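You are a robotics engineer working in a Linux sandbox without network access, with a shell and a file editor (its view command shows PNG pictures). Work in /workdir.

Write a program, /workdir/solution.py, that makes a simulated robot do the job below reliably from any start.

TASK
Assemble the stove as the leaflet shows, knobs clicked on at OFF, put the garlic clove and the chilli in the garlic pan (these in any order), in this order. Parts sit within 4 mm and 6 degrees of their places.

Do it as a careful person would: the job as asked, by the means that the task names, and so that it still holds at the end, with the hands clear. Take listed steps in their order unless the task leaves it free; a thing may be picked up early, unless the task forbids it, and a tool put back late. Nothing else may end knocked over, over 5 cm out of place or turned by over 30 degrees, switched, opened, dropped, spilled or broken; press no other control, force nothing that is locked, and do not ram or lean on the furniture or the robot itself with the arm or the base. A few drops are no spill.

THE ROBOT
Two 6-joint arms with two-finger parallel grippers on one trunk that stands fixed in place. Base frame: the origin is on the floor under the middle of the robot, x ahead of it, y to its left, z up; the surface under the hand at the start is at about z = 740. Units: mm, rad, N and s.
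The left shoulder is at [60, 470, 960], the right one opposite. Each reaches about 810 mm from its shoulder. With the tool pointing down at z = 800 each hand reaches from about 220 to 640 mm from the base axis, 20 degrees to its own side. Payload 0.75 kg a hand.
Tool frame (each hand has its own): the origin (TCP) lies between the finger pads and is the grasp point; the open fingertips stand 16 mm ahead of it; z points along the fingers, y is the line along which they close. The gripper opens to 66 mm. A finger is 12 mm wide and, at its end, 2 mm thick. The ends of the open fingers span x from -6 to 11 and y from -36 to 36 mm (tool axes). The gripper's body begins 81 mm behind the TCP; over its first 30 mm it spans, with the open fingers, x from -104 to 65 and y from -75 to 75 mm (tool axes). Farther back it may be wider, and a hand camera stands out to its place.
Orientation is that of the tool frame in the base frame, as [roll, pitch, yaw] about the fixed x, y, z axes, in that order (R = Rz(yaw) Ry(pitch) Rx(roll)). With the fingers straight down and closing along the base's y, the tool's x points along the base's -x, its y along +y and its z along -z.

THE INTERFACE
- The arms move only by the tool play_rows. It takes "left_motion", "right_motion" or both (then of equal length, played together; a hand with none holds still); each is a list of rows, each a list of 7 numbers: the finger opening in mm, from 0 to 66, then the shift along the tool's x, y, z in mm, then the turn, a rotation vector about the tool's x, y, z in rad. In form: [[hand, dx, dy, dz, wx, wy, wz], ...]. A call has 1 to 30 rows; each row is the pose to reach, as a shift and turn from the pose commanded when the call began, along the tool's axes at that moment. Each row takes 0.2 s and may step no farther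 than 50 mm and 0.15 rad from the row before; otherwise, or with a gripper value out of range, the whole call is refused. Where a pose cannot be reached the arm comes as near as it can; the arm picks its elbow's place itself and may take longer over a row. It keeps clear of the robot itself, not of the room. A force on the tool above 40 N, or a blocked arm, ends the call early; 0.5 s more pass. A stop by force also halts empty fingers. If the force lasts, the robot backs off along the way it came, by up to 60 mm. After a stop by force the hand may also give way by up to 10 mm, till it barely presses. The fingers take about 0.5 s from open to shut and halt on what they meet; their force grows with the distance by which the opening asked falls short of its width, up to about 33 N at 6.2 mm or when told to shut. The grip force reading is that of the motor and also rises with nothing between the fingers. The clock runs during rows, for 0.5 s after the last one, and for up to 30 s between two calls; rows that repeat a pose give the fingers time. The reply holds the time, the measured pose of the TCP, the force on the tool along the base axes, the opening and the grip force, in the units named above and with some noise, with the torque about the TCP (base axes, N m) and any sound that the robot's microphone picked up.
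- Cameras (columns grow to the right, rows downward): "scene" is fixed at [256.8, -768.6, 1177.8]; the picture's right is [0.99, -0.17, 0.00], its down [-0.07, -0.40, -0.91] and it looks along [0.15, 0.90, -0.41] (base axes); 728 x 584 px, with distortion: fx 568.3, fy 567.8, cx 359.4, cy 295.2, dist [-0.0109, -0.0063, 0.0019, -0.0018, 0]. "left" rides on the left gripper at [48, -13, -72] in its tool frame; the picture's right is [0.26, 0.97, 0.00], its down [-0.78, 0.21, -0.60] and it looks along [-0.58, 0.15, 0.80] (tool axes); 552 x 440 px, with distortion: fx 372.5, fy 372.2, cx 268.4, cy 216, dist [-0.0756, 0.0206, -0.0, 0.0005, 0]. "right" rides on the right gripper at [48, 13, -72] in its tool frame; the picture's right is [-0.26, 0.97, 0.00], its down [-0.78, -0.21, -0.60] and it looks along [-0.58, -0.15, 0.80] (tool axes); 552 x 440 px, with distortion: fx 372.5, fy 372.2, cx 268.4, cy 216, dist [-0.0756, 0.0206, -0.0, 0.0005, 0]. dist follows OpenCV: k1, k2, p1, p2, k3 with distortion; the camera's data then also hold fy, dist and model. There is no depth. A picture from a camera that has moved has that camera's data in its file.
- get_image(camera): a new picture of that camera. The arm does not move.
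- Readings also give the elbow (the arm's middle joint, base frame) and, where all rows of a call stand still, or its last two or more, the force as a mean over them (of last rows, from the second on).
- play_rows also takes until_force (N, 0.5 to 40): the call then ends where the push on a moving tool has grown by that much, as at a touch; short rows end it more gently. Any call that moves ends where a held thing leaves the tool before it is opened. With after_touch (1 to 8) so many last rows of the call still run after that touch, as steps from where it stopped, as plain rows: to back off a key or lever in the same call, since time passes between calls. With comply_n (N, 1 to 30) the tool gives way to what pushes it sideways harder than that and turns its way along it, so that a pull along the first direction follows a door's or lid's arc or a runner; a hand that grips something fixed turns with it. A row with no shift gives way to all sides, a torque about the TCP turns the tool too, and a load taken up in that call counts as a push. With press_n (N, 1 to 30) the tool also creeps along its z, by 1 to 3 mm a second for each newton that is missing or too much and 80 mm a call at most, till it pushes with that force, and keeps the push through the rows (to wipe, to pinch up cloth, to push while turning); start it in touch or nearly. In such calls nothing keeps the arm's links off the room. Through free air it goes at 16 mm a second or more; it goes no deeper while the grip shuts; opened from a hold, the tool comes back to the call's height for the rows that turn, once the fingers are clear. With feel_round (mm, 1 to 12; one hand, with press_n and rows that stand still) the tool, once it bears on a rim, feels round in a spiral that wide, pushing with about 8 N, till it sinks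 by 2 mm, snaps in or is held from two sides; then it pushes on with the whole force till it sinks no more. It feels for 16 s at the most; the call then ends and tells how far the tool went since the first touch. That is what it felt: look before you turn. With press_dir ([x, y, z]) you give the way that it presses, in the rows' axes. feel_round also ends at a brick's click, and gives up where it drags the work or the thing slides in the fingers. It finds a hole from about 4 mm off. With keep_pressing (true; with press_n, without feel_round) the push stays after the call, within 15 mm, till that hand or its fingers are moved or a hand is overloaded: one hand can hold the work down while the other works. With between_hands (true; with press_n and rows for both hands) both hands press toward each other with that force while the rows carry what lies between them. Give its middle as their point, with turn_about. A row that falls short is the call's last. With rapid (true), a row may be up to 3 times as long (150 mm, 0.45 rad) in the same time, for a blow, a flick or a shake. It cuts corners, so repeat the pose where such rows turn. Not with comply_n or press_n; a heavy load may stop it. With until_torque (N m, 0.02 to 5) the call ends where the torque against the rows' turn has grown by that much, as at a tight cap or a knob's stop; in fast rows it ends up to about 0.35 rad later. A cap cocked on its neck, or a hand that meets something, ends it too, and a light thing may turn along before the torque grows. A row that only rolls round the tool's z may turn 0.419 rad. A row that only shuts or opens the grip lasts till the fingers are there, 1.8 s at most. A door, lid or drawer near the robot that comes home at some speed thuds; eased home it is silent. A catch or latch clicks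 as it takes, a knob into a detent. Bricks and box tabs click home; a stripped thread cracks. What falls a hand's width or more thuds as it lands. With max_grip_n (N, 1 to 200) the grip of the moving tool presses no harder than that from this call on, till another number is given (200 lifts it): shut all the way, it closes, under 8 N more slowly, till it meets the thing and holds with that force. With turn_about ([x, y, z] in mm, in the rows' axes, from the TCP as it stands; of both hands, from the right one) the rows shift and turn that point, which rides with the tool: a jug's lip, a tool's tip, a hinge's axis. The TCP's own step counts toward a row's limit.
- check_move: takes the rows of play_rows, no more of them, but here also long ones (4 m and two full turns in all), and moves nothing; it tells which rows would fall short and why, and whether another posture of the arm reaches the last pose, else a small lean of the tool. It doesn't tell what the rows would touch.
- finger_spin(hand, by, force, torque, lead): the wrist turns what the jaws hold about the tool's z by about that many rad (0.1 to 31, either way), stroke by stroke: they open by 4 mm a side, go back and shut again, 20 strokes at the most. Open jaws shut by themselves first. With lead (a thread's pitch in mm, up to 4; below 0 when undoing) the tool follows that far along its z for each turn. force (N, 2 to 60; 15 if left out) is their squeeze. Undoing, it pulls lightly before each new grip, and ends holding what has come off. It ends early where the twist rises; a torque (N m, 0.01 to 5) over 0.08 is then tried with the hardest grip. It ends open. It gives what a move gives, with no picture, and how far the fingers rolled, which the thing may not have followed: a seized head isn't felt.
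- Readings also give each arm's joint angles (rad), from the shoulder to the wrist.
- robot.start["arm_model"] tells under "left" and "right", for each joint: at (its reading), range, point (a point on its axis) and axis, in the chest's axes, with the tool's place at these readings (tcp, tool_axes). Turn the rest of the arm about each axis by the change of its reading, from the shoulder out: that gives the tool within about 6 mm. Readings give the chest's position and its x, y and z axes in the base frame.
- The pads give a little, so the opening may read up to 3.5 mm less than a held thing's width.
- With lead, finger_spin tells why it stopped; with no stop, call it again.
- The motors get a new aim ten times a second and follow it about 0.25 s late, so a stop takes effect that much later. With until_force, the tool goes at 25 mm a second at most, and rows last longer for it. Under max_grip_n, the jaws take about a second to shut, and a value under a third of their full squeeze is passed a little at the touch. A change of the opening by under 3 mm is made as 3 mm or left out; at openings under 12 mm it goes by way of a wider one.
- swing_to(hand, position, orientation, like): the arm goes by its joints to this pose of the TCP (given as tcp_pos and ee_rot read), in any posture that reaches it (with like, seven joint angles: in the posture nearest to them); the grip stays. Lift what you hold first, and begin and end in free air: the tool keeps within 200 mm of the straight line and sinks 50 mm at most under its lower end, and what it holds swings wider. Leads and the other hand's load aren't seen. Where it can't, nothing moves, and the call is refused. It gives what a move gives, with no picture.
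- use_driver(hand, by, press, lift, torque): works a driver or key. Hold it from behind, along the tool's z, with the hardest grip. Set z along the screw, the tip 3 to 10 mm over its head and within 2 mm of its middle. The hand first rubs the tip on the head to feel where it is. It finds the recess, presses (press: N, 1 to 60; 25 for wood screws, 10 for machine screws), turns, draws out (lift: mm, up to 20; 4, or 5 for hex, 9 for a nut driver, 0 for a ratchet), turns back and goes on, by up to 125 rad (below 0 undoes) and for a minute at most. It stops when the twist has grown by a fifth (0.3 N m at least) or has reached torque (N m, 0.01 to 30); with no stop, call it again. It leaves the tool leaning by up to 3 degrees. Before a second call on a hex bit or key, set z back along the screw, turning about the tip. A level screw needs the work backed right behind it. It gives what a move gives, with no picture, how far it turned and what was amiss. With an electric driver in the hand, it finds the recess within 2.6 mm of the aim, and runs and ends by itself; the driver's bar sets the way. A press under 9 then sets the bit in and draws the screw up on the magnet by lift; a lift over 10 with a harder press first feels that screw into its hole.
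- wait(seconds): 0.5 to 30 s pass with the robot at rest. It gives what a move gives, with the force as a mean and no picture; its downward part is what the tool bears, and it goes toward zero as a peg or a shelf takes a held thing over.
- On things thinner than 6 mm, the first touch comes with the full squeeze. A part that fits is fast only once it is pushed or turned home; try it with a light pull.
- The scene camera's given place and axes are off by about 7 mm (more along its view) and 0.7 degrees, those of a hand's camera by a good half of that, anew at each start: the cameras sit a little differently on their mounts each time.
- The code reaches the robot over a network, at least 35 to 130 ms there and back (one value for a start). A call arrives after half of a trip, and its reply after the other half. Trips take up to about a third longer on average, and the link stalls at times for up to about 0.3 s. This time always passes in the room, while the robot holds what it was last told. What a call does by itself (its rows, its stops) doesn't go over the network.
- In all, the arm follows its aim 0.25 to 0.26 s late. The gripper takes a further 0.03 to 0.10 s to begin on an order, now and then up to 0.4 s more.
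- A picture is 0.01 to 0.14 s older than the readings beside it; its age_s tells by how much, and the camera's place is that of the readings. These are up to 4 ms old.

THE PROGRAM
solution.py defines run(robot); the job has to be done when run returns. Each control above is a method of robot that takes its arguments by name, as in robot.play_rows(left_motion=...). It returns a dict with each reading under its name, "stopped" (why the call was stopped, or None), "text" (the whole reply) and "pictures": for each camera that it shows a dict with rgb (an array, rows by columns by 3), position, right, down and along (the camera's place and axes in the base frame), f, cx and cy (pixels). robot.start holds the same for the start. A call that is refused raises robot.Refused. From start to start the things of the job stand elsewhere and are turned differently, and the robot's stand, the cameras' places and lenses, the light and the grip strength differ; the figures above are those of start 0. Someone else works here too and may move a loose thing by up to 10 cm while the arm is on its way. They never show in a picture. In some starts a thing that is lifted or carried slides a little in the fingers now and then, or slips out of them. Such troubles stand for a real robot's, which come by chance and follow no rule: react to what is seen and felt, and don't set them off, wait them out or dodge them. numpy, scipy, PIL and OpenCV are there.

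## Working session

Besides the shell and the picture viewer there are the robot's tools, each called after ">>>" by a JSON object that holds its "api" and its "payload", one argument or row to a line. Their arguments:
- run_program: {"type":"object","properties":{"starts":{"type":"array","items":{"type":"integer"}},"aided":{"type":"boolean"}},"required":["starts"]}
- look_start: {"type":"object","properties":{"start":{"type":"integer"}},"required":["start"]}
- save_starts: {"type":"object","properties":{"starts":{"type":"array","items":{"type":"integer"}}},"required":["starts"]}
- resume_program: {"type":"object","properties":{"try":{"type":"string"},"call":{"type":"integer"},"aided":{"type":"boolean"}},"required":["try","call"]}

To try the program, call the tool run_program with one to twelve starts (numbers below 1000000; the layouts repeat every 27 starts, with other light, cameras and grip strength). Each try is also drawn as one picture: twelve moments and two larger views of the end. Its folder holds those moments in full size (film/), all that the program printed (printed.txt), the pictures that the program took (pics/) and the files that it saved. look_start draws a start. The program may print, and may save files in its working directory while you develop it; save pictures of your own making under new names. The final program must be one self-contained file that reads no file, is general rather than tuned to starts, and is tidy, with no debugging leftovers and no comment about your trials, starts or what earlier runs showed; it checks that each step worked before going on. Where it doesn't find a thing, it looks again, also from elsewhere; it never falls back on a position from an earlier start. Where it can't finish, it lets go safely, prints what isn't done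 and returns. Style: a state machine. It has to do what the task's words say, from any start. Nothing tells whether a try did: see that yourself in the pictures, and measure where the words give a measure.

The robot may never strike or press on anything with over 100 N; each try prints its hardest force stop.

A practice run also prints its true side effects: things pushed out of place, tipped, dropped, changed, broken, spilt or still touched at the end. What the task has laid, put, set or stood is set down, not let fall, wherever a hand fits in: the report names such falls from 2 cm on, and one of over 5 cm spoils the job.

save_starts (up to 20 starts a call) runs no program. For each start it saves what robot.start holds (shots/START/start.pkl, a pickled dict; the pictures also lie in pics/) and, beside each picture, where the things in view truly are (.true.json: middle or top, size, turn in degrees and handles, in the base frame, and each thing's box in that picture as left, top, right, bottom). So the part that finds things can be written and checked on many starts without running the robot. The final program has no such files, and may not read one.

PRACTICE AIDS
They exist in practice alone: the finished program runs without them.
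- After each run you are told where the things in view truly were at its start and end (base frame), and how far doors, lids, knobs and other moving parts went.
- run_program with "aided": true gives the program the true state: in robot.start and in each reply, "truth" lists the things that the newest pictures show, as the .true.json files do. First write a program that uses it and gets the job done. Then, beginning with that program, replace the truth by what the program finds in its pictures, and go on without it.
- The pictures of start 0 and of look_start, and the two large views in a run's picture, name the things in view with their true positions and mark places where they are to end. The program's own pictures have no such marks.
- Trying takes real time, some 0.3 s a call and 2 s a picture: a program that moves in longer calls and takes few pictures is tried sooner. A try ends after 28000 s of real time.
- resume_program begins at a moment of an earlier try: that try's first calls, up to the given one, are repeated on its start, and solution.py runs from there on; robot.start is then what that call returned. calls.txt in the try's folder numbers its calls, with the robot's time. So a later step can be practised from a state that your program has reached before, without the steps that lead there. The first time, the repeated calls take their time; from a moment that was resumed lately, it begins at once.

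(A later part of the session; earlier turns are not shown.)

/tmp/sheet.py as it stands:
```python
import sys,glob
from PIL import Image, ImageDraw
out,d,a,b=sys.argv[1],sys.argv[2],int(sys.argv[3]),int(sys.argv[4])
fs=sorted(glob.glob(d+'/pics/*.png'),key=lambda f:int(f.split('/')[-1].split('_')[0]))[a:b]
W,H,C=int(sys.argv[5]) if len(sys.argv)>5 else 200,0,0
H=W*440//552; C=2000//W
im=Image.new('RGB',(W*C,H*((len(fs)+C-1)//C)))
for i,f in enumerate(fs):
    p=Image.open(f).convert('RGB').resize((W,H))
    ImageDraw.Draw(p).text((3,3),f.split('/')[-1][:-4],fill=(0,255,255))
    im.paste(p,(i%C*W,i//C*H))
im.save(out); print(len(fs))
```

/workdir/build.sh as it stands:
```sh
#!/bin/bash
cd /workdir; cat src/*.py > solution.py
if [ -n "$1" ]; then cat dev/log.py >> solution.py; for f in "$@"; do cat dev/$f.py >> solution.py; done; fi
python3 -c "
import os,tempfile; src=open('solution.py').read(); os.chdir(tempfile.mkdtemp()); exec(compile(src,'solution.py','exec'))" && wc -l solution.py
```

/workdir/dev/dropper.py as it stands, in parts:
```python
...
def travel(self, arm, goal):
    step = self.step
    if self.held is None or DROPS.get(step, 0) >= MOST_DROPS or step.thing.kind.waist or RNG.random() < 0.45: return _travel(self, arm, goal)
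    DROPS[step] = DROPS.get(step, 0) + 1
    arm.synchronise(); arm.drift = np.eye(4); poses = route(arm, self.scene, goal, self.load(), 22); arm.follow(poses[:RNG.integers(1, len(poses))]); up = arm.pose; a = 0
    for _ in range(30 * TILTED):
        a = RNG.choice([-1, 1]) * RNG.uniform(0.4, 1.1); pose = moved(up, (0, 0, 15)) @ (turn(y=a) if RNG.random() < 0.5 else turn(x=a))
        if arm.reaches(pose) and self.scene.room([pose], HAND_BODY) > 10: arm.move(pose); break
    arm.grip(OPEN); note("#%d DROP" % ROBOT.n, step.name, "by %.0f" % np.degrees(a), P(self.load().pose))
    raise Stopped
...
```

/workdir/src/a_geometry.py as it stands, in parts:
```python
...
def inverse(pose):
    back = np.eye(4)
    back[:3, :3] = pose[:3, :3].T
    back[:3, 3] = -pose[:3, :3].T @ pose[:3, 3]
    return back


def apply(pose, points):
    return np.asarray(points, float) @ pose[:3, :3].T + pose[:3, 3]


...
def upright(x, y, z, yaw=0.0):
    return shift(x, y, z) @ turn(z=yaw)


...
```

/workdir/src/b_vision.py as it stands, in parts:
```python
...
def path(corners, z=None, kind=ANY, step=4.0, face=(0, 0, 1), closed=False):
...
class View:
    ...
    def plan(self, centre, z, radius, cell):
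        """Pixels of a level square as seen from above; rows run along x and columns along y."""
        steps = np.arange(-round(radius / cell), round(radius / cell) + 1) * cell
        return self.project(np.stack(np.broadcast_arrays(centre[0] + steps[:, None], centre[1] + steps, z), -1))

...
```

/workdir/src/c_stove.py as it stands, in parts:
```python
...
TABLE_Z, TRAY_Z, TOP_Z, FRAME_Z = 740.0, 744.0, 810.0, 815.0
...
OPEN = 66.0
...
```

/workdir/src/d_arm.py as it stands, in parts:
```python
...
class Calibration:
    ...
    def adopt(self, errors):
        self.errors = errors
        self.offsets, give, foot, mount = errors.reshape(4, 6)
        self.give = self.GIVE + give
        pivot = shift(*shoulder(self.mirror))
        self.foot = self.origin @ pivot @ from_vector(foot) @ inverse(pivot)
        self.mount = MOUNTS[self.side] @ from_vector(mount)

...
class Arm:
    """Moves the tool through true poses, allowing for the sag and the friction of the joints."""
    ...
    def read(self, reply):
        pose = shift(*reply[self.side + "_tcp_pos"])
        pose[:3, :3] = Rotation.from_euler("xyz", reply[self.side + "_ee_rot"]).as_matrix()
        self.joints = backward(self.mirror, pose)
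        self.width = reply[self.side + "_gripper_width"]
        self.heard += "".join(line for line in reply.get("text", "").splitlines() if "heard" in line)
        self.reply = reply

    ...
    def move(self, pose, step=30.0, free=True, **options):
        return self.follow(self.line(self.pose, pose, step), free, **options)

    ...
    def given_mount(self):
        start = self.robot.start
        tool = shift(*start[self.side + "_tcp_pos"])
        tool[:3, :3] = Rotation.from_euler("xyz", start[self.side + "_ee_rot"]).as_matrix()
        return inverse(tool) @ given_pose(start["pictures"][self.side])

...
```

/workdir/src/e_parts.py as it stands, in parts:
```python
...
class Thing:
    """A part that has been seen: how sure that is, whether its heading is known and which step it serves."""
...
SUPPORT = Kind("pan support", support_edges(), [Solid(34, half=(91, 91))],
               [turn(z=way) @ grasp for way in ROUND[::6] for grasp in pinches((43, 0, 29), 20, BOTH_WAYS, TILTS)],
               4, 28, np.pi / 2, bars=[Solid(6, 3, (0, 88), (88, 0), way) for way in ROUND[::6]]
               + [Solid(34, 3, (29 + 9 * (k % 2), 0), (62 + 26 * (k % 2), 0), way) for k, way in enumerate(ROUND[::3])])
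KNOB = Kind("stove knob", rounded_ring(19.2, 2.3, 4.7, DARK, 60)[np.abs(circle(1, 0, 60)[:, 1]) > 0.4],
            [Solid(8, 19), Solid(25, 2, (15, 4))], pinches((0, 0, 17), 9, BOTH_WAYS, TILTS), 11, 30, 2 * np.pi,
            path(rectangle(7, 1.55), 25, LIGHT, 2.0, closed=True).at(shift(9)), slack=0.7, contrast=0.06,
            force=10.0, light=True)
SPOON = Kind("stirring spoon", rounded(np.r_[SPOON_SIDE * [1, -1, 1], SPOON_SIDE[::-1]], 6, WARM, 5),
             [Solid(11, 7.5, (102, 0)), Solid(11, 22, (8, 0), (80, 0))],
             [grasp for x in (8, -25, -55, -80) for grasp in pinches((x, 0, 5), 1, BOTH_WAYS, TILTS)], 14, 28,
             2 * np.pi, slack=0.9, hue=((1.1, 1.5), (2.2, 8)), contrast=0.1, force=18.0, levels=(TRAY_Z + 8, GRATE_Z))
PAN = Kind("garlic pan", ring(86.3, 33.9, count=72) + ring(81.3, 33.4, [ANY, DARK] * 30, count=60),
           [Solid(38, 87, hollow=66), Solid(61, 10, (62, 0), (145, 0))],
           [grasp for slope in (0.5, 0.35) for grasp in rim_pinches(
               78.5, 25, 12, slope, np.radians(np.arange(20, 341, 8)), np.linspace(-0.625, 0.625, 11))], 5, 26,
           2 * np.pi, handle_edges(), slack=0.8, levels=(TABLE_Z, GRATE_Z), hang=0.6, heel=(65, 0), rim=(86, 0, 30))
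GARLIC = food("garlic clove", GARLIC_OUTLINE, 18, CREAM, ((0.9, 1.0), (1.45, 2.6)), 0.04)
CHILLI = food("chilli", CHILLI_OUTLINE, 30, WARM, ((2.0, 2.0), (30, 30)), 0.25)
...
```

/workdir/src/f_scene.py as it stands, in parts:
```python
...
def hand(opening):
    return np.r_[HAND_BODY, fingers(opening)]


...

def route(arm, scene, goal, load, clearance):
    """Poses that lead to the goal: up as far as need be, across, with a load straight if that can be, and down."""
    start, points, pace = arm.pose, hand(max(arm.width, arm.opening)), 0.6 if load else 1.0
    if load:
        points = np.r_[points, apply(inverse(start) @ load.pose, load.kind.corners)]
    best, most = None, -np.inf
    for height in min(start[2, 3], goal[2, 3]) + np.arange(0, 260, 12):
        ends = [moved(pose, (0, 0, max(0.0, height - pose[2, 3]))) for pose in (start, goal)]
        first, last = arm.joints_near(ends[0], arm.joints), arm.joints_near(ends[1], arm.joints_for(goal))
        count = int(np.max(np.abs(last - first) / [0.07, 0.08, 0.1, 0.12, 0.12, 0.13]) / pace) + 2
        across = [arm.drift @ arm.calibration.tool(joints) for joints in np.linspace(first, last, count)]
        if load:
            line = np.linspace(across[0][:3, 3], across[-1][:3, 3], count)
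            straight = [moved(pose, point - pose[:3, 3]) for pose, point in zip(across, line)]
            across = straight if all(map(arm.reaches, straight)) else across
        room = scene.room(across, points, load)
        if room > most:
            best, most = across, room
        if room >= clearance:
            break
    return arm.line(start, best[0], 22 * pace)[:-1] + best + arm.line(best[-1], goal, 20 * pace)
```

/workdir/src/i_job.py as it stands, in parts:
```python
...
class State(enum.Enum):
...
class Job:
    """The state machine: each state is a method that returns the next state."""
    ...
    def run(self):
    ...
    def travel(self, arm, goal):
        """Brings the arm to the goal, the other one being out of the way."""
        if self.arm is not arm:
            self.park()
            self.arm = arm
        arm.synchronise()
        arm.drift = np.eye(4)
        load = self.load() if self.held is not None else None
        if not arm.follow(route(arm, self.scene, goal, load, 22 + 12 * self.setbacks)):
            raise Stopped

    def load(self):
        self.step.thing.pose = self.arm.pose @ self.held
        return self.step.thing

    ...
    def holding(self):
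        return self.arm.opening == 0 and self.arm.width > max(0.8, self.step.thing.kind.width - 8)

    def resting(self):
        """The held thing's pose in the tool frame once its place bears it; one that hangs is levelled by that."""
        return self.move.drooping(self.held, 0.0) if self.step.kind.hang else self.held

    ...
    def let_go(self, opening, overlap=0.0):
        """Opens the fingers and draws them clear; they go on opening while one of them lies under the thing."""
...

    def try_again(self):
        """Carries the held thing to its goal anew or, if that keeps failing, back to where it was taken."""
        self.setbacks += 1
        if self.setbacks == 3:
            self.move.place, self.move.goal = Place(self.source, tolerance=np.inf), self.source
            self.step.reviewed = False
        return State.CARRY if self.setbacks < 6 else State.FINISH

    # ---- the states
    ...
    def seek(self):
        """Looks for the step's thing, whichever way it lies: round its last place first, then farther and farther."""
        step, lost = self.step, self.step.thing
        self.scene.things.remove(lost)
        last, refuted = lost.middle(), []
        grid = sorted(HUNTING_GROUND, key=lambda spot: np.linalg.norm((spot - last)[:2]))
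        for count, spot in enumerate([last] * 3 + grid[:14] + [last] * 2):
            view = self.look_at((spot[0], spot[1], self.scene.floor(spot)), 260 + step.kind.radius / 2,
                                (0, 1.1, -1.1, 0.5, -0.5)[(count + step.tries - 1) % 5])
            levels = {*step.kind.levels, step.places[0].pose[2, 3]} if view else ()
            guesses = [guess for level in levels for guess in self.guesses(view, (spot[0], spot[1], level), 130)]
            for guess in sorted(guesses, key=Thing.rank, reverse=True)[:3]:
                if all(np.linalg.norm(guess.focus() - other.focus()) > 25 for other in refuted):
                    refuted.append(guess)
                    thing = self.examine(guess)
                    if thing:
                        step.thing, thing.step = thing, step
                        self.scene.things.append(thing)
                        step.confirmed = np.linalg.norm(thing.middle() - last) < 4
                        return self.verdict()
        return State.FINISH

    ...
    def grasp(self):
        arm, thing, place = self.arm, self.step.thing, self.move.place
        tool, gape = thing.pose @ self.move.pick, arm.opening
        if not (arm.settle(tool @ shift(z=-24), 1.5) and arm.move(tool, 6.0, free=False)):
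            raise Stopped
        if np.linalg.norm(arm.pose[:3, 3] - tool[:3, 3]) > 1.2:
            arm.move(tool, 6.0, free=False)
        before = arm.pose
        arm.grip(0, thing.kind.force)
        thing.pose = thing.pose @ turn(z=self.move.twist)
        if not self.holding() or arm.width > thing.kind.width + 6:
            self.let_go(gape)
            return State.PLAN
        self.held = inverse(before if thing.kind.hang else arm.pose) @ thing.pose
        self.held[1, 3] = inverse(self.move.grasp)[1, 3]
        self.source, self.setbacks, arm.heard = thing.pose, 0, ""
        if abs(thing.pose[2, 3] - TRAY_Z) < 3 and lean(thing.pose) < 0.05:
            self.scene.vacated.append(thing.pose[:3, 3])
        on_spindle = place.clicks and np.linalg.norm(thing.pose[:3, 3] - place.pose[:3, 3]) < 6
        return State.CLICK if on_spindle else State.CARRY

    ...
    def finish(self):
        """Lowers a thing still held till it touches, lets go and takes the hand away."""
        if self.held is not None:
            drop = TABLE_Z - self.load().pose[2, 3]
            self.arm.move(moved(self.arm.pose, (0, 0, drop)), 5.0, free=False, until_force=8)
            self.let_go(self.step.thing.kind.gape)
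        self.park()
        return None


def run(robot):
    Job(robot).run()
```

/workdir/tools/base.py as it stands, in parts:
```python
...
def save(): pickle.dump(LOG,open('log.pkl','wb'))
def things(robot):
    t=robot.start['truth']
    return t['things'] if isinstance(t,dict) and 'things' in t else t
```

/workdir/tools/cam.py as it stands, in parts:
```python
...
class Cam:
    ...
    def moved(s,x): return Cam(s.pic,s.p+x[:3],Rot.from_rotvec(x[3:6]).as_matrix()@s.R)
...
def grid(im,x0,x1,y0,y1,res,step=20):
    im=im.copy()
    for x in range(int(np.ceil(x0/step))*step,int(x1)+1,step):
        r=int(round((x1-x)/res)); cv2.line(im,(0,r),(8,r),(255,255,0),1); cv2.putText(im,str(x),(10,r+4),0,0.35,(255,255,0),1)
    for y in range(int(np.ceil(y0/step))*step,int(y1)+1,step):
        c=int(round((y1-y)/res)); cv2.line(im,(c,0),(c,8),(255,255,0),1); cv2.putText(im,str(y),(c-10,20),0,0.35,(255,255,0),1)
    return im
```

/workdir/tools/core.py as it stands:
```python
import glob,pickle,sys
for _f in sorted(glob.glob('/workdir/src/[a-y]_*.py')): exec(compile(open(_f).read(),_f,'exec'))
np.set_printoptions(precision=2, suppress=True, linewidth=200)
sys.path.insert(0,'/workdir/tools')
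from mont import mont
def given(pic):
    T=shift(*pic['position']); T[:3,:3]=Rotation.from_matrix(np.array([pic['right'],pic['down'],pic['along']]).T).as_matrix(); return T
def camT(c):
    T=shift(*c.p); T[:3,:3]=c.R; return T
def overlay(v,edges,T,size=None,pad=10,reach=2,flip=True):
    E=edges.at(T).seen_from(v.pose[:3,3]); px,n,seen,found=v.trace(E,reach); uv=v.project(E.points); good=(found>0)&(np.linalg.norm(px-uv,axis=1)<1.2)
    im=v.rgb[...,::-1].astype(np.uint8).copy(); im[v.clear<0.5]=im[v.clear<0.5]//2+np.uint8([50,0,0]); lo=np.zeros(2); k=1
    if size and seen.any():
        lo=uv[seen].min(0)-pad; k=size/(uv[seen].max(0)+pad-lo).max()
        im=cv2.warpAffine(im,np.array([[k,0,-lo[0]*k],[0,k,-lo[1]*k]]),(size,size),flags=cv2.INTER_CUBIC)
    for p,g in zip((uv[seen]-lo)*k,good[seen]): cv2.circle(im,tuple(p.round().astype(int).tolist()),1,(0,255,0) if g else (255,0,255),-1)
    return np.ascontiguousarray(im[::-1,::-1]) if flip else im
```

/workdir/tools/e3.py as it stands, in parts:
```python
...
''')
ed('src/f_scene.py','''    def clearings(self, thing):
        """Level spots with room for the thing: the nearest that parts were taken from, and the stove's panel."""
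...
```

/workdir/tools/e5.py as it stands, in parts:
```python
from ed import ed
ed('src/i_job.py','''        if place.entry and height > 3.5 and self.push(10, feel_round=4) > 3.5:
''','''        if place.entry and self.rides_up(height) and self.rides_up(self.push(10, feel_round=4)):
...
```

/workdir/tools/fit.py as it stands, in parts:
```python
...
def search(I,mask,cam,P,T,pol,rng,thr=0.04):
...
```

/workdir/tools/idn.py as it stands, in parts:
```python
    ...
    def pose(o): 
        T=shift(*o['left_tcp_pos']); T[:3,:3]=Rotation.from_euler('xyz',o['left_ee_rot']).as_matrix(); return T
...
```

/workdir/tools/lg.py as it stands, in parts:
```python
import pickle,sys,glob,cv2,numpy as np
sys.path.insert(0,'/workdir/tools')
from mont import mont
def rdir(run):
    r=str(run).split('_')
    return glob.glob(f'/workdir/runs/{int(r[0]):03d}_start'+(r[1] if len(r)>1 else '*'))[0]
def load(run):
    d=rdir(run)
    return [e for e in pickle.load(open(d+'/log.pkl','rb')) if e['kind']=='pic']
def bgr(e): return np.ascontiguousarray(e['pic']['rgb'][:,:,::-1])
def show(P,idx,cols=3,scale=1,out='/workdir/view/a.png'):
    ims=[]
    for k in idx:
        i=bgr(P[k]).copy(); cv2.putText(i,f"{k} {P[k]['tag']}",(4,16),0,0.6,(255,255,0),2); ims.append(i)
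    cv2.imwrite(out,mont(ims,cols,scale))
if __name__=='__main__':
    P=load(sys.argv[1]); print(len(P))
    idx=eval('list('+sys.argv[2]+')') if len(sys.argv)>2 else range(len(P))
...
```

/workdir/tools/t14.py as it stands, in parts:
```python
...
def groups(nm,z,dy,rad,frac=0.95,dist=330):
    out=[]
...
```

>>> {"api": "resume_program", "payload": {
  "try": "043_start960",
  "call": 403,
  "aided": true
}}

```text
start 960: the program ran to its end; ended at 782 s after 5 calls; force stops 0; side effects: ts grate0 is still touched; picture: runs/045_start960/film.png
truly, at the start (base frame, mm): table stove body middle [460.0, 276.0, 780.0], turned -91.0 degrees; drip bowl middle [633.0, -109.0, 757.0], turned -90.0 degrees; large burner head middle [336.0, -64.0, 766.0], turned -90.0 degrees; large burner cap middle [438.0, -226.0, 749.0], turned -90.0 degrees; pan support middle [611.0, 679.0, 761.0], turned -92.0 degrees; drip bowl middle [461.0, -109.0, 757.0], turned -90.0 degrees; small burner head middle [673.0, -229.0, 766.0], turned -90.0 degrees; small burner cap middle [336.0, -144.0, 749.0], turned -90.0 degrees; pan support middle [403.0, 687.0, 761.0], turned -92.0 degrees; stirring spoon middle [583.0, -292.0, 757.0], turned -90.0 degrees; garlic pan middle [707.0, 241.0, 770.0], turned -90.0 degrees; stove knob middle [336.0, -219.0, 756.0], turned -65.0 degrees; stove knob middle [336.0, -284.0, 756.0], turned -130.0 degrees; garlic clove middle [509.0, -229.0, 753.0], turned -20.0 degrees; pan top [707.0, 305.0, 744.0], turned -90.0 degrees; chilli middle [594.0, -227.0, 752.0], turned 5.0 degrees
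truly, at the end (base frame, mm): table stove body middle [460.0, 276.0, 780.0], turned -91.0 degrees; drip bowl middle [496.0, 147.0, 805.0], turned -73.0 degrees; large burner head middle [497.0, 405.0, 807.0], turned -30.0 degrees; large burner cap middle [497.0, 406.0, 827.0], turned -165.0 degrees; pan support middle [581.0, 467.0, 905.0], turned -129.0 degrees; drip bowl middle [497.0, 403.0, 805.0], turned -44.0 degrees; pan support middle [495.0, 404.0, 827.0], turned -91.0 degrees; stirring spoon middle [583.0, -292.0, 757.0], turned -90.0 degrees; garlic pan middle [707.0, 241.0, 770.0], turned -90.0 degrees; stove knob middle [336.0, -219.0, 756.0], turned -65.0 degrees; stove knob middle [336.0, -284.0, 756.0], turned -130.0 degrees; garlic clove middle [509.0, -229.0, 753.0], turned -20.0 degrees; chilli middle [594.0, -228.0, 752.0], turned 5.0 degrees; dishcloth middle [414.0, -503.0, 753.0], its own corners [[555.0, -469.0, 741.0], [495.0, -614.0, 741.0], [299.0, -498.0, 741.0], [350.0, -342.0, 741.0]], 41% lying open; grate tray middle [507.0, 683.0, 746.0], turned -92.0 degrees; burner parts tray middle [508.0, -174.0, 746.0], turned -90.0 degrees
28]
right_contact_force: [0.2, 0.5, 0.0]
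right_ft_torque: [0.0, 0.01, 0.0]
right_gripper_width: 59.6
right_grasp_force: 0.0
right_joint angles: [0.147, -0.209, 0.0, 2.175, -0.059, 1.194, 0.182]
right_elbow: [56.0, -471.0, 1266.1]
left joints allow a turn about the tool's z of: [2.269, -3.665]
chest position: [0.1, 0.1, 960.1]
chest axes: [[1.0, -0.0004, -0.0001], [0.0004, 1.0, -0.0002], [0.0001, 0.0002, 1.0]]
stops so far: 1
stopped in row 26 (left hand): the arm was blocked; the commanded pose is now the measured one
[{'name': 'pan support', 'centre': [582.0, 465.0, 906.0], 'size': [182.0, 182.0, 34.0], 'yaw': -130.0, 'tilt': 49, 'foot_top_z': [806.0, 1005.0]}, {'name': 'pan support', 'centre': [495.0, 404.0, 827.0], 'size': [182.0, 182.0, 34.0], 'yaw': -91.0, 'tilt': 0, 'foot_top_z': [810.0, 844.0]}]
[{'name': 'pan support', 'centre': [581.0, 466.0, 905.0], 'size': [182.0, 182.0, 34.0], 'yaw': -129.0, 'tilt': 48, 'foot_top_z': [806.0, 1004.0]}, {'name': 'pan support', 'centre': [495.0, 404.0, 827.0], 'size': [182.0, 182.0, 34.0], 'yaw': -91.0, 'tilt': 0, 'foot_top_z': [810.0, 844.0]}]
clock: 781.5
left_tcp_pos: [538.1, 475.8, 929.6]
left_ee_rot: [3.086, 0.039, 2.4]
left_contact_force: [2.5, 1.7, -0.1]
left_mean force: [2.34, 1.75, -0.76]
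left_ft_torque: [0.18, -0.19, 0.36]
left_gripper_width: 12.9
left_grasp_force: 27.9
left_joint angles: [-0.005, 0.417, 0.0, 1.426, -0.016, 1.232, -0.742]
left_elbow: [236.0, 471.1, 1209.8]
right_tcp_pos: [328.4, -441.5, 951.3]
right_ee_rot: [-3.086, -0.005, 3.128]
right_contact_force: [-0.4, 0.2, 0.3]
right_mean force: [-0.34, 0.3, 0.55]
right_ft_torque: [0.01, 0.05, -0.02]
right_gripper_width: 59.6
right_grasp_force: 0.0
right_joint angles: [0.147, -0.209, 0.0, 2.175, -0.059, 1.194, 0.182]
right_elbow: [56.0, -471.0, 1266.1]
chest position: [0.1, 0.2, 960.1]
chest axes: [[1.0, 0.0, -0.0001], [0.0, 1.0, -0.0001], [0.0001, 0.0001, 1.0]]
stops so far: 1
[{'name': 'pan support', 'centre': [581.0, 467.0, 905.0], 'size': [182.0, 182.0, 34.0], 'yaw': -129.0, 'tilt': 48, 'foot_top_z': [806.0, 1004.0]}, {'name': 'pan support', 'centre': [495.0, 404.0, 827.0], 'size': [182.0, 182.0, 34.0], 'yaw': -91.0, 'tilt': 0, 'foot_top_z': [810.0, 844.0]}]
[{'name': 'pan support', 'centre': [581.0, 467.0, 905.0], 'size': [182.0, 182.0, 34.0], 'yaw': -129.0, 'tilt': 48, 'foot_top_z': [806.0, 1004.0]}, {'name': 'pan support', 'centre': [495.0, 404.0, 827.0], 'size': [182.0, 182.0, 34.0], 'yaw': -91.0, 'tilt': 0, 'foot_top_z': [810.0, 844.0]}]
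```

```bash
cd /workdir; ./build.sh; ls runs/045_start960 runs/045_start960/pics; head -30 runs/045_start960/printed.txt | cut -c1-300; python3 - <<'E'
from PIL import Image
import glob
fs=sorted(glob.glob('/workdir/runs/045_start960/pics/*.png'))
ims=[Image.open(f).convert('RGB') for f in fs[-2:]]
o=Image.new('RGB',(sum(i.width for i in ims),max(i.height for i in ims))); x=0
for i in ims: o.paste(i,(x,0)); x+=i.width
o.save('/tmp/s.png')
E
```

```text
2009 solution.py
runs/045_start960:
calls.txt
film
film.png
pics
printed.txt
solution.py

runs/045_start960/pics:
452_left.json
452_left.png
453_scene.json
453_scene.png
455_left.json
455_left.png
456_scene.json
456_scene.png
clock: 779.8
left_tcp_pos: [538.8, 472.4, 930.7]
left_ee_rot: [3.084, 0.04, 2.391]
left_contact_force: [3.3, 1.0, -2.3]
left_ft_torque: [0.19, -0.15, 0.42]
left_gripper_width: 13.7
left_grasp_force: 27.0
left_joint angles: [0.0, 0.417, 0.0, 1.424, -0.017, 1.232, -0.744]
left_elbow: [236.0, 469.8, 1210.0]
right_tcp_pos: [328.2, -441.8, 951.3]
right_ee_rot: [-3.086, -0.007, 3.128]
right_contact_force: [0.2, 0.5, 0.0]
right_ft_torque: [0.0, 0.01, 0.0]
right_gripper_width: 59.6
right_grasp_force: 0.0
right_joint angles: [0.147, -0.209, 0.0, 2.175, -0.059, 1.194, 0.182]
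right_elbow: [56.0, -471.0, 1266.1]
left joints allow a turn about the tool's z of: [2.269, -3.665]
chest position: [0.1, 0.1, 960.1]
chest axes: [[1.0, -0.0004, -0.0001], [0.0004, 1.0, -0.0002], [0.0001, 0.0002, 1.0]]
stops so far: 1
stopped in row 26 (left hand): the arm was blocked; the commanded pose is now the measured one
[{'name': 'pan support', 'centre': [582.0, 465.0, 906.0], 'size': [182.0, 182.0, 34.0], 'yaw': -130.0, 'tilt': 49, 'foot_top_z': [806.0, 1005.0]}, {'name': 'pan support', 'centre': [495.0, 404.0, 827.0], 'size': [182.0, 182.0, 34.0], 'yaw': -91.0, 'tilt': 0, 'foot_top_z': [810.0, 844.0]}]
[{'name': 'pan support', 'centre': [581.0, 466.0, 905.0], 'size': [182.0, 182.0, 34.0], 'yaw': -129.0, 'tilt': 48, 'foot_top_z': [806.0, 1004.0]}, {'name': 'pan support', 'centre': [495.0, 404.0, 827.0], 'size': [182.0, 182.0, 34.0], 'yaw': -91.0, 'tilt': 0, 'foot_top_z': [810.0, 844.0]}]
clock: 781.5
left_tcp_pos: [538.1, 475.8, 929.6]
left_ee_rot: [3.086, 0.039, 2.4]
left_contact_force: [2.5, 1.7, -0.1]
left_mean force: [2.34, 1.75, -0.76]
left_ft_torque: [0.18, -0.19, 0.36]
```

View /tmp/s.png

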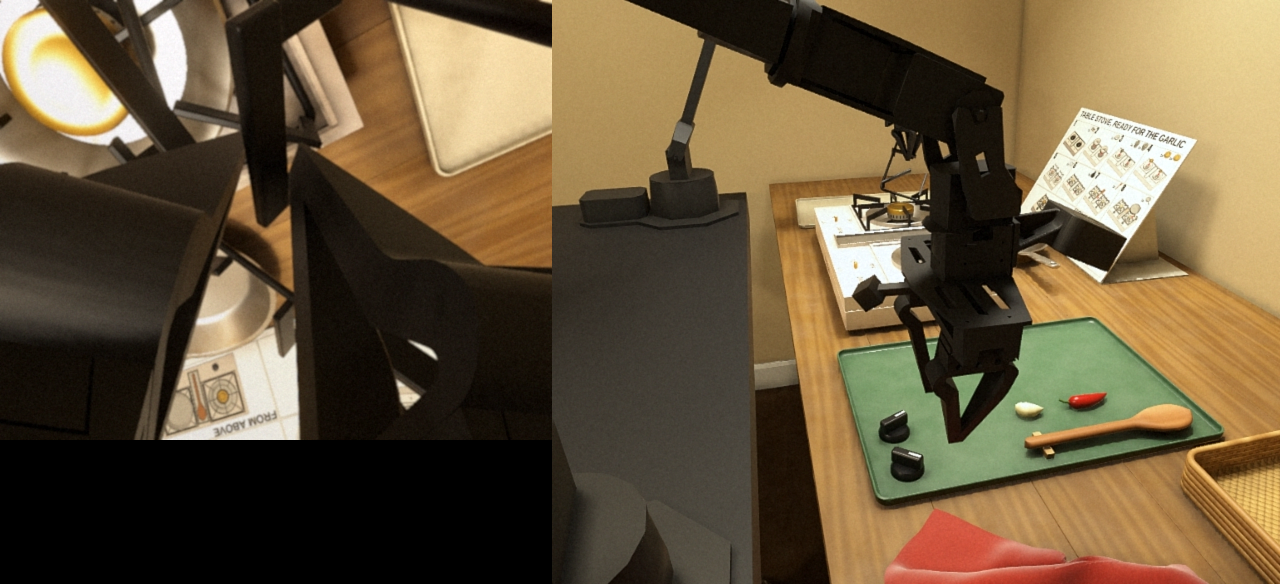

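```bash
cd /workdir; cat > /tmp/slid.py <<'E'
import glob,re,collections,numpy as np
rows=collections.defaultdict(list)
for d in sorted(glob.glob('/workdir/runs/0*_start*')):
    if int(d.split('/')[-1][:3])<17: continue
    try: L=open(d+'/out.txt').read().split('\n')
    except Exception: continue
    if any('DROP' in l for l in L): continue
    kind=None; first=False
    for l in L:
        m=re.search(r'PLAN (.*) try \d',l)
        if m: kind=' '.join(m.group(1).replace('large ','').replace('small ','').split()[:2])
        m=re.search(r'grasp CARRY w (\S+)',l)
        if m: w0=float(m.group(1)); first=True
        m=re.search(r'load d\[.*?\] (\S+) (UNSEEN)? ?slid \((\S+) (\S+) (\S+)\|(\S+) (\S+) (\S+)\).*?(T\(.*\))? w (\S+)',l)
        if m and first:
            first=False; g=m.groups(); rows[kind].append((d.split('/')[-1],float(g[0]),[float(x) for x in g[2:8]],w0,float(g[9]),re.search(r'T\([^)]*\)',l)))
for k,v in rows.items():
    dw=np.array([r[4]-r[3] for r in v]); me=np.array([r[1] for r in v])
    print('==',k,len(v),'dw pct',np.percentile(dw,[0,1,50,99,100]).round(1),'merit pct',np.percentile(me,[0,1,5,50]).round(2))
    if 'support' in k or 'spoon' in k:
        for r in v:
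            if np.linalg.norm(r[2][:3])>3.5 or np.hypot(*r[2][3:5])>3 or r[1]<0.7 or abs(r[4]-r[3])>1: print('   ',r[:5],r[5] and r[5].group(0))
E
python3 /tmp/slid.py; grep -l "arm was blocked" runs/0[2-4]*/out.txt | wc -l; for f in $(grep -l "arm was blocked\|blocked \[" runs/0[2-4]*/out.txt); do grep -q DROP $f || grep -H -A2 "arm was blocked\|blocked \[" $f | grep -v "^--" | grep "was blocked\|RECOVER" | cut -c1-190; done | head -70
```

```text
== drip bowl 358 dw pct [-4.4 -3.9 -2.8 -0.9 -0.6] merit pct [0.29 0.39 0.57 0.86]
== burner head 325 dw pct [-6.4 -5.4  0.   0.2  0.4] merit pct [0.36 0.66 0.72 0.84]
== burner cap 391 dw pct [-2.4 -0.8  0.   0.2  0.3] merit pct [0.63 0.82 0.88 0.95]
== pan support 188 dw pct [0. 0. 0. 0. 0.] merit pct [0.43 0.57 0.77 0.87]
    ('017_start23', 0.73, [-0.2, 3.5, 1.0, 0.2, -0.2, -0.0], 3.4, 3.4) T(34 -130 854|0 -90)
    ('018_start6', 0.81, [0.4, -5.9, -4.7, -0.0, 6.0, -0.0], 3.7, 3.7) T(35 -133 854|5 0)
    ('021_start38', 0.8, [0.6, 3.4, -4.1, 0.0, -6.5, 0.0], 3.5, 3.5) T(32 -127 851|7 180)
    ('021_start6', 0.87, [3.6, 0.2, -3.5, -4.9, 0.1, -0.0], 3.7, 3.7) T(35 -133 852|5 -1)
    ('026_start101', 0.81, [-2.6, 0.7, -3.9, 5.4, 0.0, 0.0], 3.5, 3.5) T(30 -128 853|6 180)
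    ('029_start108', 0.91, [0.4, 3.7, -3.3, -0.0, -0.6, 0.0], 3.5, 3.5) T(32 -132 853|1 -180)
    ('029_start111', 0.81, [0.9, 0.3, -4.2, 0.0, 0.7, 0.0], 3.6, 3.6) T(33 -131 857|1 181)
    ('029_start123', 0.88, [0.6, -1.4, -3.0, 0.3, 4.3, -0.0], 3.7, 3.7) T(34 130 850|5 -90)
    ('029_start133', 0.78, [-0.7, 2.0, -3.6, 0.1, -6.6, 0.0], 3.5, 3.5) T(33 -130 847|7 180)
    ('033_start118', 0.91, [0.8, 1.2, -3.2, -0.0, -0.3, 0.0], 3.6, 3.6) T(34 -128 854|0 180)
    ('033_start121', 0.88, [0.7, 2.9, -2.0, 0.0, 0.4, 0.0], 3.5, 3.5) T(35 129 855|0 -90)
    ('034_start141', 0.79, [0.9, 3.2, -4.9, -0.0, -6.7, 0.0], 3.5, 3.5) T(34 -128 850|8 -1)
    ('034_start142', 0.8, [-2.1, -0.2, -3.9, 4.2, -0.0, 0.0], 3.6, 3.6) T(31 -131 851|5 -90)
    ('034_start145', 0.84, [4.2, -0.7, 0.7, -0.7, 0.0, 0.0], 3.6, 3.6) T(34 130 853|0 180)
    ('034_start146', 0.94, [-0.2, -3.5, 0.8, -0.2, 0.8, 0.0], 3.6, 3.6) T(32 129 858|0 -90)
    ('034_start149', 0.59, [-0.1, 0.0, -0.3, 0.2, -0.0, -0.0], 3.5, 3.5) T(34 129 857|0 -90)
    ('034_start149', 0.81, [-0.3, 1.9, -4.5, 0.0, -4.6, 0.0], 3.5, 3.5) T(36 -129 854|5 180)
    ('034_start150', 0.85, [-0.2, -3.5, 3.6, -0.1, 1.0, 0.0], 3.5, 3.5) T(33 -132 856|0 180)
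    ('034_start151', 0.78, [2.6, -0.1, -3.6, -5.5, 0.1, 0.0], 3.5, 3.5) T(34 -131 850|6 -180)
    ('035_start157', 0.89, [0.4, 1.4, -3.8, -0.1, -3.8, -0.0], 3.7, 3.7) T(29 -129 851|4 -180)
    ('035_start171', 0.86, [0.8, 1.7, -2.4, -0.0, -4.2, 0.0], 3.5, 3.5) T(34 -130 853|4 -180)
    ('035_start172', 0.89, [2.6, -0.5, -3.7, -5.1, 0.0, 0.0], 3.6, 3.6) T(34 130 852|5 181)
    ('035_start177', 0.43, [-0.0, -1.9, 3.3, -0.3, 0.5, -0.0], 3.6, 3.6) T(36 -129 847|13 181)
    ('036_start166', 0.87, [-0.3, 0.7, -1.5, 0.1, -3.3, -0.0], 3.6, 3.6) T(33 -132 852|3 180)
    ('036_start187', 0.87, [-1.1, 1.0, -2.1, 4.1, 0.0, -0.0], 3.5, 3.5) T(34 -128 852|5 180)
    ('036_start188', 0.62, [0.0, 0.9, -0.2, 0.1, -0.4, -0.0], 3.4, 3.4) T(34 128 856|0 -90)
    ('038_start196', 0.47, [1.4, 0.0, 0.8, -0.2, 0.2, 0.0], 3.6, 3.6) T(32 127 854|0 -90)
    ('038_start207', 0.83, [0.4, 3.0, -4.0, -0.0, -5.4, 0.0], 3.5, 3.5) T(32 132 852|6 -90)
    ('038_start225', 0.9, [-0.2, 0.2, -3.4, 0.2, 3.2, -0.0], 3.6, 3.6) T(32 129 852|4 -90)
    ('044_start960', 0.76, [0.2, -2.0, -0.8, 0.2, 3.9, 0.0], 3.7, 3.7) T(32 129 851|4 -90)
== knob on 364 dw pct [-12.6  -3.3  -0.4   0.2   0.4] merit pct [0.   0.82 0.88 0.95]
== spoon in 194 dw pct [-0.4 -0.4  0.   0.   0. ] merit pct [0.57 0.65 0.72 0.83]
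    ('018_start9', 0.85, [-0.5, -0.1, -5.0, 2.9, -0.2, -0.0], 13.2, 13.2) T(-27 -179 865|4 -15)
    ('026_start101', 0.99, [-3.2, 0.2, -0.2, 4.8, 0.1, -0.0], 13.0, 13.0) T(-33 -178 869|5 -16)
    ('029_start108', 0.91, [-3.4, -0.1, -1.7, 1.4, 0.2, -0.0], 13.3, 13.0) T(-2 -1 844|0 -90)
    ('029_start109', 0.91, [1.8, 0.3, 3.1, 0.4, -0.4, -0.0], 13.1, 13.1) T(-33 -174 873|0 -15)
    ('033_start120', 0.83, [3.2, 0.6, 4.0, -0.5, -0.1, -0.0], 13.2, 13.2) T(-29 -180 874|0 -15)
    ('033_start125', 0.69, [-0.0, 0.0, 0.2, 0.0, 0.2, 0.0], 12.9, 12.9) T(-30 -178 877|0 -16)
    ('034_start144', 0.65, [-0.5, 0.0, 0.5, -0.1, -0.0, -0.0], 13.2, 13.2) T(-29 -180 874|0 -15)
    ('035_start139', 0.81, [-1.7, 0.3, -3.5, 2.4, 0.2, 0.0], 13.2, 13.0) T(-32 -177 872|3 -15)
    ('035_start153', 0.85, [1.8, -0.5, 3.5, 0.6, -0.2, -1.0], 13.2, 13.2) T(-33 -179 872|1 -15)
    ('035_start153', 0.81, [-2.9, 0.4, 2.8, -0.2, 0.2, -0.0], 13.2, 13.2) T(-3 1 844|0 -90)
    ('035_start157', 0.57, [0.4, 0.0, 0.2, -0.1, -0.1, 0.0], 13.3, 13.3) T(-31 -180 868|3 -15)
    ('035_start158', 0.61, [-0.4, 0.0, 0.2, 0.0, -0.3, 0.0], 13.1, 13.1) T(0 1 849|0 -90)
    ('035_start172', 0.86, [0.7, 1.4, -4.7, 2.2, 0.2, 0.0], 13.3, 13.0) T(-34 -177 873|3 -15)
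    ('036_start169', 0.86, [-4.3, -0.7, -1.9, 0.1, -0.3, -0.0], 13.2, 13.2) T(-3 1 845|0 -89)
    ('036_start198', 0.88, [-2.6, -0.9, 0.5, 3.7, 0.1, -0.0], 13.1, 13.1) T(0 -0 844|3 -90)
    ('036_start199', 0.86, [2.3, 0.8, 2.6, -1.6, -0.2, 0.0], 13.1, 13.1) T(-27 -179 877|1 -16)
    ('038_start212', 0.65, [1.4, 0.0, 0.4, -0.2, -0.1, 1.0], 13.2, 13.2) T(-28 -180 876|1 -16)
    ('038_start225', 0.67, [-0.9, 0.0, 1.1, 0.2, 0.0, -1.0], 13.2, 13.0) T(-25 -180 873|0 -15)
== pan on 115 dw pct [-4.4 -4.3 -0.4  0.8  1.2] merit pct [0.61 0.65 0.73 0.87]
== garlic clove 169 dw pct [-5.7 -2.6 -0.3  0.   0. ] merit pct [0.   0.35 0.56 0.78]
== chilli in 165 dw pct [-3.2 -2.1 -0.7  0.1  0.4] merit pct [0.29 0.3  0.36 0.54]
0
runs/021_start28/out.txt-#137 RECOVER SEEK (-131.7 -204.3 839.8|-11.8 -18.9 11)
runs/021_start38/out.txt-#197 RECOVER SEEK (-93.1 -305.8 762.7|0.1 -0.1 -0)
runs/021_start41/out.txt-#390 RECOVER SEEK (-55.3 -82.4 877.8|0.0 -0.1 30)
runs/021_start43/out.txt-#222 RECOVER SEEK (205.9 -476.6 836.2|-0.2 -0.1 0)
runs/021_start43/out.txt-#438 RECOVER SEEK (-56.2 -56.8 878.8|-0.1 0.3 27)
runs/021_start6/out.txt-#388 RECOVER SEEK (169.1 359.8 805.6|0.7 0.1 87)
runs/026_start101/out.txt-#372 RECOVER SEEK (-61.7 401.9 765.8|-0.2 -0.1 1)
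runs/026_start102/out.txt-#278 RECOVER SEEK (33.8 -491.3 818.7|-0.4 0.5 1)
runs/027_start43/out.txt-#93 RECOVER SEEK (-129.5 -462.2 765.4|-0.3 -0.3 24)
runs/029_start108/out.txt-#295 RECOVER SEEK (-104.4 -398.1 768.3|-0.3 0.5 0)
runs/029_start108/out.txt-#430 RECOVER SEEK (-105.0 -156.9 855.0|-0.0 0.0 -78)
runs/029_start131/out.txt-#316 RECOVER SEEK (200.6 369.5 836.5|0.8 0.5 86)
runs/033_start118/out.txt-#94 RECOVER SEEK (-7.4 -327.5 861.5|3.7 20.9 3)
runs/033_start122/out.txt-#235 RECOVER SEEK (-102.5 -196.7 833.9|0.2 0.4 45)
runs/033_start129/out.txt-#394 RECOVER SEEK (-31.1 382.1 845.7|0.1 0.3 91)
runs/033_start129/out.txt-#414 RECOVER SEEK (-28.0 382.9 812.2|-0.1 -0.0 90)
runs/034_start148/out.txt-#636 RECOVER SEEK (267.7 -11.6 833.7|1.9 -4.9 -89)
runs/035_start135/out.txt-#116 RECOVER SEEK (33.6 129.1 834.4|-0.5 -22.4 42)
runs/035_start139/out.txt-#349 RECOVER SEEK (-75.7 399.3 762.5|0.2 0.2 87)
runs/035_start159/out.txt-#575 RECOVER SEEK (-105.4 -178.9 914.9|0.4 0.3 20)
runs/035_start172/out.txt-#306 RECOVER SEEK (-80.7 -324.7 851.3|-0.4 0.1 7)
runs/035_start172/out.txt-#484 RECOVER SEEK (-98.2 -191.8 848.4|0.5 -0.2 -70)
runs/035_start172/out.txt-#607 RECOVER SEEK (249.0 -13.7 871.4|1.5 -5.2 -89)
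runs/036_start198/out.txt-#247 RECOVER SEEK (-46.0 -474.0 764.4|0.2 -0.0 -0)
runs/038_start185/out.txt-#211 RECOVER SEEK (-28.7 -159.2 844.5|-0.2 -0.1 38)
runs/038_start212/out.txt-#116 RECOVER SEEK (152.2 -388.4 852.1|19.7 -10.1 2)
runs/038_start212/out.txt-#245 RECOVER SEEK (6.7 -143.5 852.1|-0.2 0.1 42)
runs/038_start212/out.txt-#487 RECOVER SEEK (-143.7 -468.2 823.3|0.8 0.1 18)
runs/038_start212/out.txt-#558 RECOVER SEEK (85.8 -568.0 832.0|0.5 0.6 -6)
runs/038_start212/out.txt-#576 RECOVER SEEK (87.2 -568.2 771.6|0.2 0.1 -6)
runs/038_start225/out.txt-#88 RECOVER SEEK (-19.9 -366.9 853.5|4.5 21.1 0)
runs/038_start225/out.txt-#194 RECOVER SEEK (-133.9 -298.1 848.2|0.3 -0.6 1)
runs/044_start960/out.txt-#481 RECOVER SEEK (-115.5 -559.7 817.2|-0.2 -0.4 -40)
```

```bash
cd /workdir; python3 - <<'E'
def sub(f,a,b):
    s=open(f).read(); assert s.count(a)==1,(f,a,s.count(a)); open(f,'w').write(s.replace(a,b))
f='src/f_scene.py'
sub(f,'''def route(arm, scene, goal, load, clearance):
    """Poses that lead to the goal: up as far as need be, across, with a load straight if that can be, and down."""
    start, points, pace = arm.pose, hand(max(arm.width, arm.opening)), 0.6 if load else 1.0
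    if load:
        points = np.r_[points, apply(inverse(start) @ load.pose, load.kind.corners)]
''','''def route(arm, scene, goal, load, caution):
    """Poses that lead to the goal: up as far as need be, across, with a load straight if that can be, and down.

    Room is left for the load to droop in the fingers; that and the clearance grow with the caution.
    """
    start, points, pace = arm.pose, hand(max(arm.width, arm.opening)), 0.6 if load else 1.0
    if load:
        corners = apply(load.pose, load.kind.corners)
        levers = np.linalg.norm((corners - start[:3, 3])[:, :2], axis=1)
        corners[:, 2] -= 0.2 * levers * (caution + (not load.kind.hang))
        points = np.r_[points, apply(inverse(start), corners)]
''')
sub(f,"        if room >= clearance:\n","        if room >= 22 + 12 * caution:\n")
f='src/i_job.py'
sub(f,"load, 22 + 12 * self.setbacks)):","load, self.setbacks)):")
sub(f,'''    def resting(self):
''','''    def wedged(self):
        return self.arm.width > self.step.thing.kind.width + 6

    def resting(self):
''')
sub(f,"if not self.holding() or arm.width > thing.kind.width + 6:","if not self.holding() or self.wedged():")
sub(f,'''    def try_again(self):
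        """Carries the held thing to its goal anew or, if that keeps failing, back to where it was taken."""
        self.setbacks += 1
''','''    def put_down(self):
        """Lowers the held thing till it touches, wherever that is, and lets go."""
        drop, self.setbacks = TABLE_Z - self.load().pose[2, 3], 0
        self.arm.move(moved(self.arm.pose, (0, 0, drop)), 5.0, free=False, until_force=8)
        self.let_go(self.load().kind.gape)

    def try_again(self):
        """Carries the held thing to its goal anew; if that keeps failing or it is wedged, to where it was taken."""
        self.setbacks = max(self.setbacks + 1, 3 * self.wedged())
''')
sub(f,'''        return State.CARRY if self.setbacks < 6 else State.FINISH
''','''        if self.setbacks < 5:
            return State.CARRY
        self.put_down()
        return State.SEEK
''')
sub(f,'''        """Lowers a thing still held till it touches, lets go and takes the hand away."""
        if self.held is not None:
            drop = TABLE_Z - self.load().pose[2, 3]
            self.arm.move(moved(self.arm.pose, (0, 0, drop)), 5.0, free=False, until_force=8)
            self.let_go(self.step.thing.kind.gape)
''','''        """Puts down a thing still held and takes the hand away."""
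        if self.held is not None:
            self.put_down()
''')
sub(f,"grid[:14] + [last] * 2):","grid[:14] + [last] * 2 + grid[14:]):")
E
sed -i 's/self.load(), 22); arm.follow/self.load(), 0); arm.follow/' dev/dropper.py; grep -n "route(" src/*.py dev/*.py | cut -c1-150; grep -n "^SURVEY" runs/044_start960/out.txt
```

```text
src/f_scene.py:101:def route(arm, scene, goal, load, caution):
src/i_job.py:65:        if not arm.follow(route(arm, self.scene, goal, load, self.setbacks)):
dev/dropper.py:13:    arm.synchronise(); arm.drift = np.eye(4); poses = route(arm, self.scene, goal, self.load(), 0); arm.follow(poses[:RNG.integers(1
dev/survey.py:16:            a.follow(route(a, scene, pose)); p = a.picture(); shots.append((p, a.joints))
dev/survey.py:22:            L.follow(route(L, scene, c.foot @ shift(330, 450, 960) @ DOWN))
dev/survey.py:27:            a.follow(route(a, scene, pose)); p = a.picture(); a.view(p, a.joints); LOG[-1]["tag"] = "survey"
dev/survey.py:28:        if a is R: R.follow(route(R, scene, R.calibration.foot @ shift(330, -350, 960) @ DOWN))
dev/survey.py:31:        L.follow(route(L, scene, T)); L.settle(T); v = L.view(L.picture(), L.joints)
3:SURVEY [] large burner head 1.00 (-119.7 -340.0 743.8|-0.2 -0.1 -0); small burner cap 0.96 (-119.3 -420.0 744.5|-0.2 -0.0 -0); garlic clove 1.00 (53.5 -503.3 744.0|-0.2 0.0 -22); drip bowl 0.98 (7.5 -383.8 743.4|-0.2 -0.1 -0); large burner cap 0.92 (-14.6 -501.2 744.2|0.1 0.0 -0); stove knob 1.00 (-116.7 -560.2 743.9|-0.1 0.0 -39); stove knob 1.00 (-117.0 -495.0 743.5|-0.1 -0.2 26); garlic clove 0.70 (47.4 -557.5 744.1|0.0 0.0 -54); drip bowl 0.98 (179.3 -382.1 743.7|-0.1 -0.2 -0); small burner head 0.88 (220.0 -502.4 743.9|0.0 0.0 -0); stirring spoon 0.97 (130.2 -565.8 752.4|-0.3 0.0 0); stove knob 0.78? (259.5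 -513.5 744.1|-0.0 -0.0 121); garlic clove 0.63 (234.5 -610.5 743.7|-0.0 0.0 8); chilli 1.00 (139.4 -501.9 744.5|0.0 -0.0 5); pan support 0.92 (148.1 403.7 741.5|-0.0 0.3 88); pan support 0.86 (-60.5 410.4 741.5|0.0 0.3 88); garlic pan 0.80 (246.4 31.5 740.1|-0.0 0.2 -89)
```

>>> {"api": "save_starts", "payload": {
  "starts": [960]
}}

```text
shots/960: start.pkl, pics/000_scene.true.json, pics/000_right.true.json, pics/000_left.true.json
```

```bash
cd /workdir; ./build.sh; cat > /tmp/mk960.py <<'E'
import sys; sys.path.insert(0,'/workdir/tools')
from rl import *
log=pickle.load(open('/workdir/runs/044_start960/log.pkl','rb')); cal=[e for e in log if e['t']=='cal'][0]
class F: start=pickle.load(open('/workdir/shots/960/start.pkl','rb'))
out={s:(Arm(F,s).given_mount.tolist(),cal[s][0].tolist(),cal[s][1].tolist()) for s in ('left','right')}
open('/workdir/dev/wedge.py','w').write(f'''RESUME = {out!r}
STOVE_T.append(upright(460, 276, 0, np.radians(-1)))
Arm.given_mount = property(lambda self: np.array(RESUME[self.side][0]))
def _calibrate(self):
    for arm in self.arms:
        arm.calibration.origin = np.array(RESUME[arm.side][1]); arm.calibration.adopt(np.array(RESUME[arm.side][2]))
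    self.scene.to_base = inverse(self.arms[0].calibration.foot)
    self.arm = self.arms[0]
    for step in self.steps[:7]:
        step.thing = Thing(step.kind, step.places[0].pose.copy()); step.thing.step = step; step.done = step.reviewed = True
        self.scene.things.append(step.thing)
    for kind, x, y, z, a in [(GARLIC, 53.5, -503.3, 744, -22), (KNOB, -116.7, -560.2, 744, -39), (KNOB, -117, -495, 744, 26), (SPOON, 130.2, -565.8, 752.4, 0), (CHILLI, 139.4, -501.9, 744.5, 5), (SUPPORT, 148.1, 403.7, 741.5, 88), (PAN, 246.4, 31.5, 740.1, -89)]:
        self.scene.things.append(Thing(kind, upright(x, y, z, np.radians(a))))
    self.steps[7].reviewed = True; self.plan()
    self.source = self.step.thing.pose; self.arm.opening = 0.0
    if START == "SEEK":
        self.arm.opening = OPEN; self.step.thing.pose = upright(100, 0, 880, 0); return State.SEEK
    self.held = inverse(self.move.grasp)
    return State.RECOVER
Job.calibrate = _calibrate
START = "RECOVER"
def main(robot):
    job = Job(robot); job.steps = job.steps[:8]; job.run()
''')
E
python3 /tmp/mk960.py && ./build.sh trace wedge
```

```text
2025 solution.py
2168 solution.py
```

>>> {"api": "resume_program", "payload": {
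  "try": "043_start960",
  "call": 403,
  "aided": true
}}

```text
start 960: the program ran to its end; ended at 1109 s after 96 calls; force stops 1, the hardest at 43 N; side effects: none; picture: runs/047_start960/film.png
truly, at the start (base frame, mm): table stove body middle [460.0, 276.0, 780.0], turned -91.0 degrees; drip bowl middle [633.0, -109.0, 757.0], turned -90.0 degrees; large burner head middle [336.0, -64.0, 766.0], turned -90.0 degrees; large burner cap middle [438.0, -226.0, 749.0], turned -90.0 degrees; pan support middle [611.0, 679.0, 761.0], turned -92.0 degrees; drip bowl middle [461.0, -109.0, 757.0], turned -90.0 degrees; small burner head middle [673.0, -229.0, 766.0], turned -90.0 degrees; small burner cap middle [336.0, -144.0, 749.0], turned -90.0 degrees; pan support middle [403.0, 687.0, 761.0], turned -92.0 degrees; stirring spoon middle [583.0, -292.0, 757.0], turned -90.0 degrees; garlic pan middle [707.0, 241.0, 770.0], turned -90.0 degrees; stove knob middle [336.0, -219.0, 756.0], turned -65.0 degrees; stove knob middle [336.0, -284.0, 756.0], turned -130.0 degrees; garlic clove middle [509.0, -229.0, 753.0], turned -20.0 degrees; pan top [707.0, 305.0, 744.0], turned -90.0 degrees; chilli middle [594.0, -227.0, 752.0], turned 5.0 degrees
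truly, at the end (base frame, mm): table stove body middle [460.0, 276.0, 780.0], turned -91.0 degrees; drip bowl middle [496.0, 147.0, 805.0], turned -73.0 degrees; large burner head middle [497.0, 405.0, 807.0], turned -30.0 degrees; large burner cap middle [497.0, 406.0, 827.0], turned -165.0 degrees; pan support middle [680.0, 662.0, 767.0], turned -94.0 degrees; drip bowl middle [497.0, 403.0, 805.0], turned -44.0 degrees; small burner head middle [493.0, 145.0, 807.0], turned -31.0 degrees; small burner cap middle [493.0, 144.0, 827.0], turned 165.0 degrees; pan support middle [495.0, 404.0, 827.0], turned -91.0 degrees; stirring spoon middle [583.0, -292.0, 757.0], turned -90.0 degrees; garlic pan middle [707.0, 241.0, 770.0], turned -90.0 degrees; stove knob middle [336.0, -219.0, 756.0], turned -65.0 degrees; stove knob middle [336.0, -284.0, 756.0], turned -130.0 degrees; garlic clove middle [509.0, -229.0, 753.0], turned -20.0 degrees; chilli middle [594.0, -228.0, 752.0], turned 5.0 degrees; dishcloth middle [414.0, -503.0, 753.0], its own corners [[555.0, -469.0, 741.0], [495.0, -614.0, 741.0], [299.0, -498.0, 741.0], [350.0, -342.0, 741.0]], 41% lying open
Not done: pan support over the small burner
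```

```bash
cd /workdir; cut -c1-250 runs/047_start960/out.txt; python3 /tmp/sheet.py /tmp/s.png runs/047_start960 0 24 330
```

```text
#0 t=0 PLAN pan support over the small burner try 1 left cost 0.7 tilt 0 from (148.1 403.7 741.5|0.0 0.0 88) to (35.0 -130.0 810.0|0.0 0.0 0) 
#1 TRY_AGAIN CARRY (148.1 403.7 741.5|0.0 0.0 88)
#1 RECOVER CARRY (148.1 403.7 741.5|0.0 0.0 88)
  #4 play_rows STOP ['stopped in row 7 (left hand): the force on the tool passed its limit at 43 N (the readings are from after the stop); the commanded pose is now the measured one']
  #4 blocked [  4.6 -11.3  60. ] [-0.5 -0.8 -6.1]
#4 travel EXC Stopped()
#5 RECOVER SEEK (153.0 391.9 825.8|-0.4 0.8 88)
#8 SEEK FINISH (153.0 391.9 825.8|-0.4 0.8 88)
cpu 133
24
```

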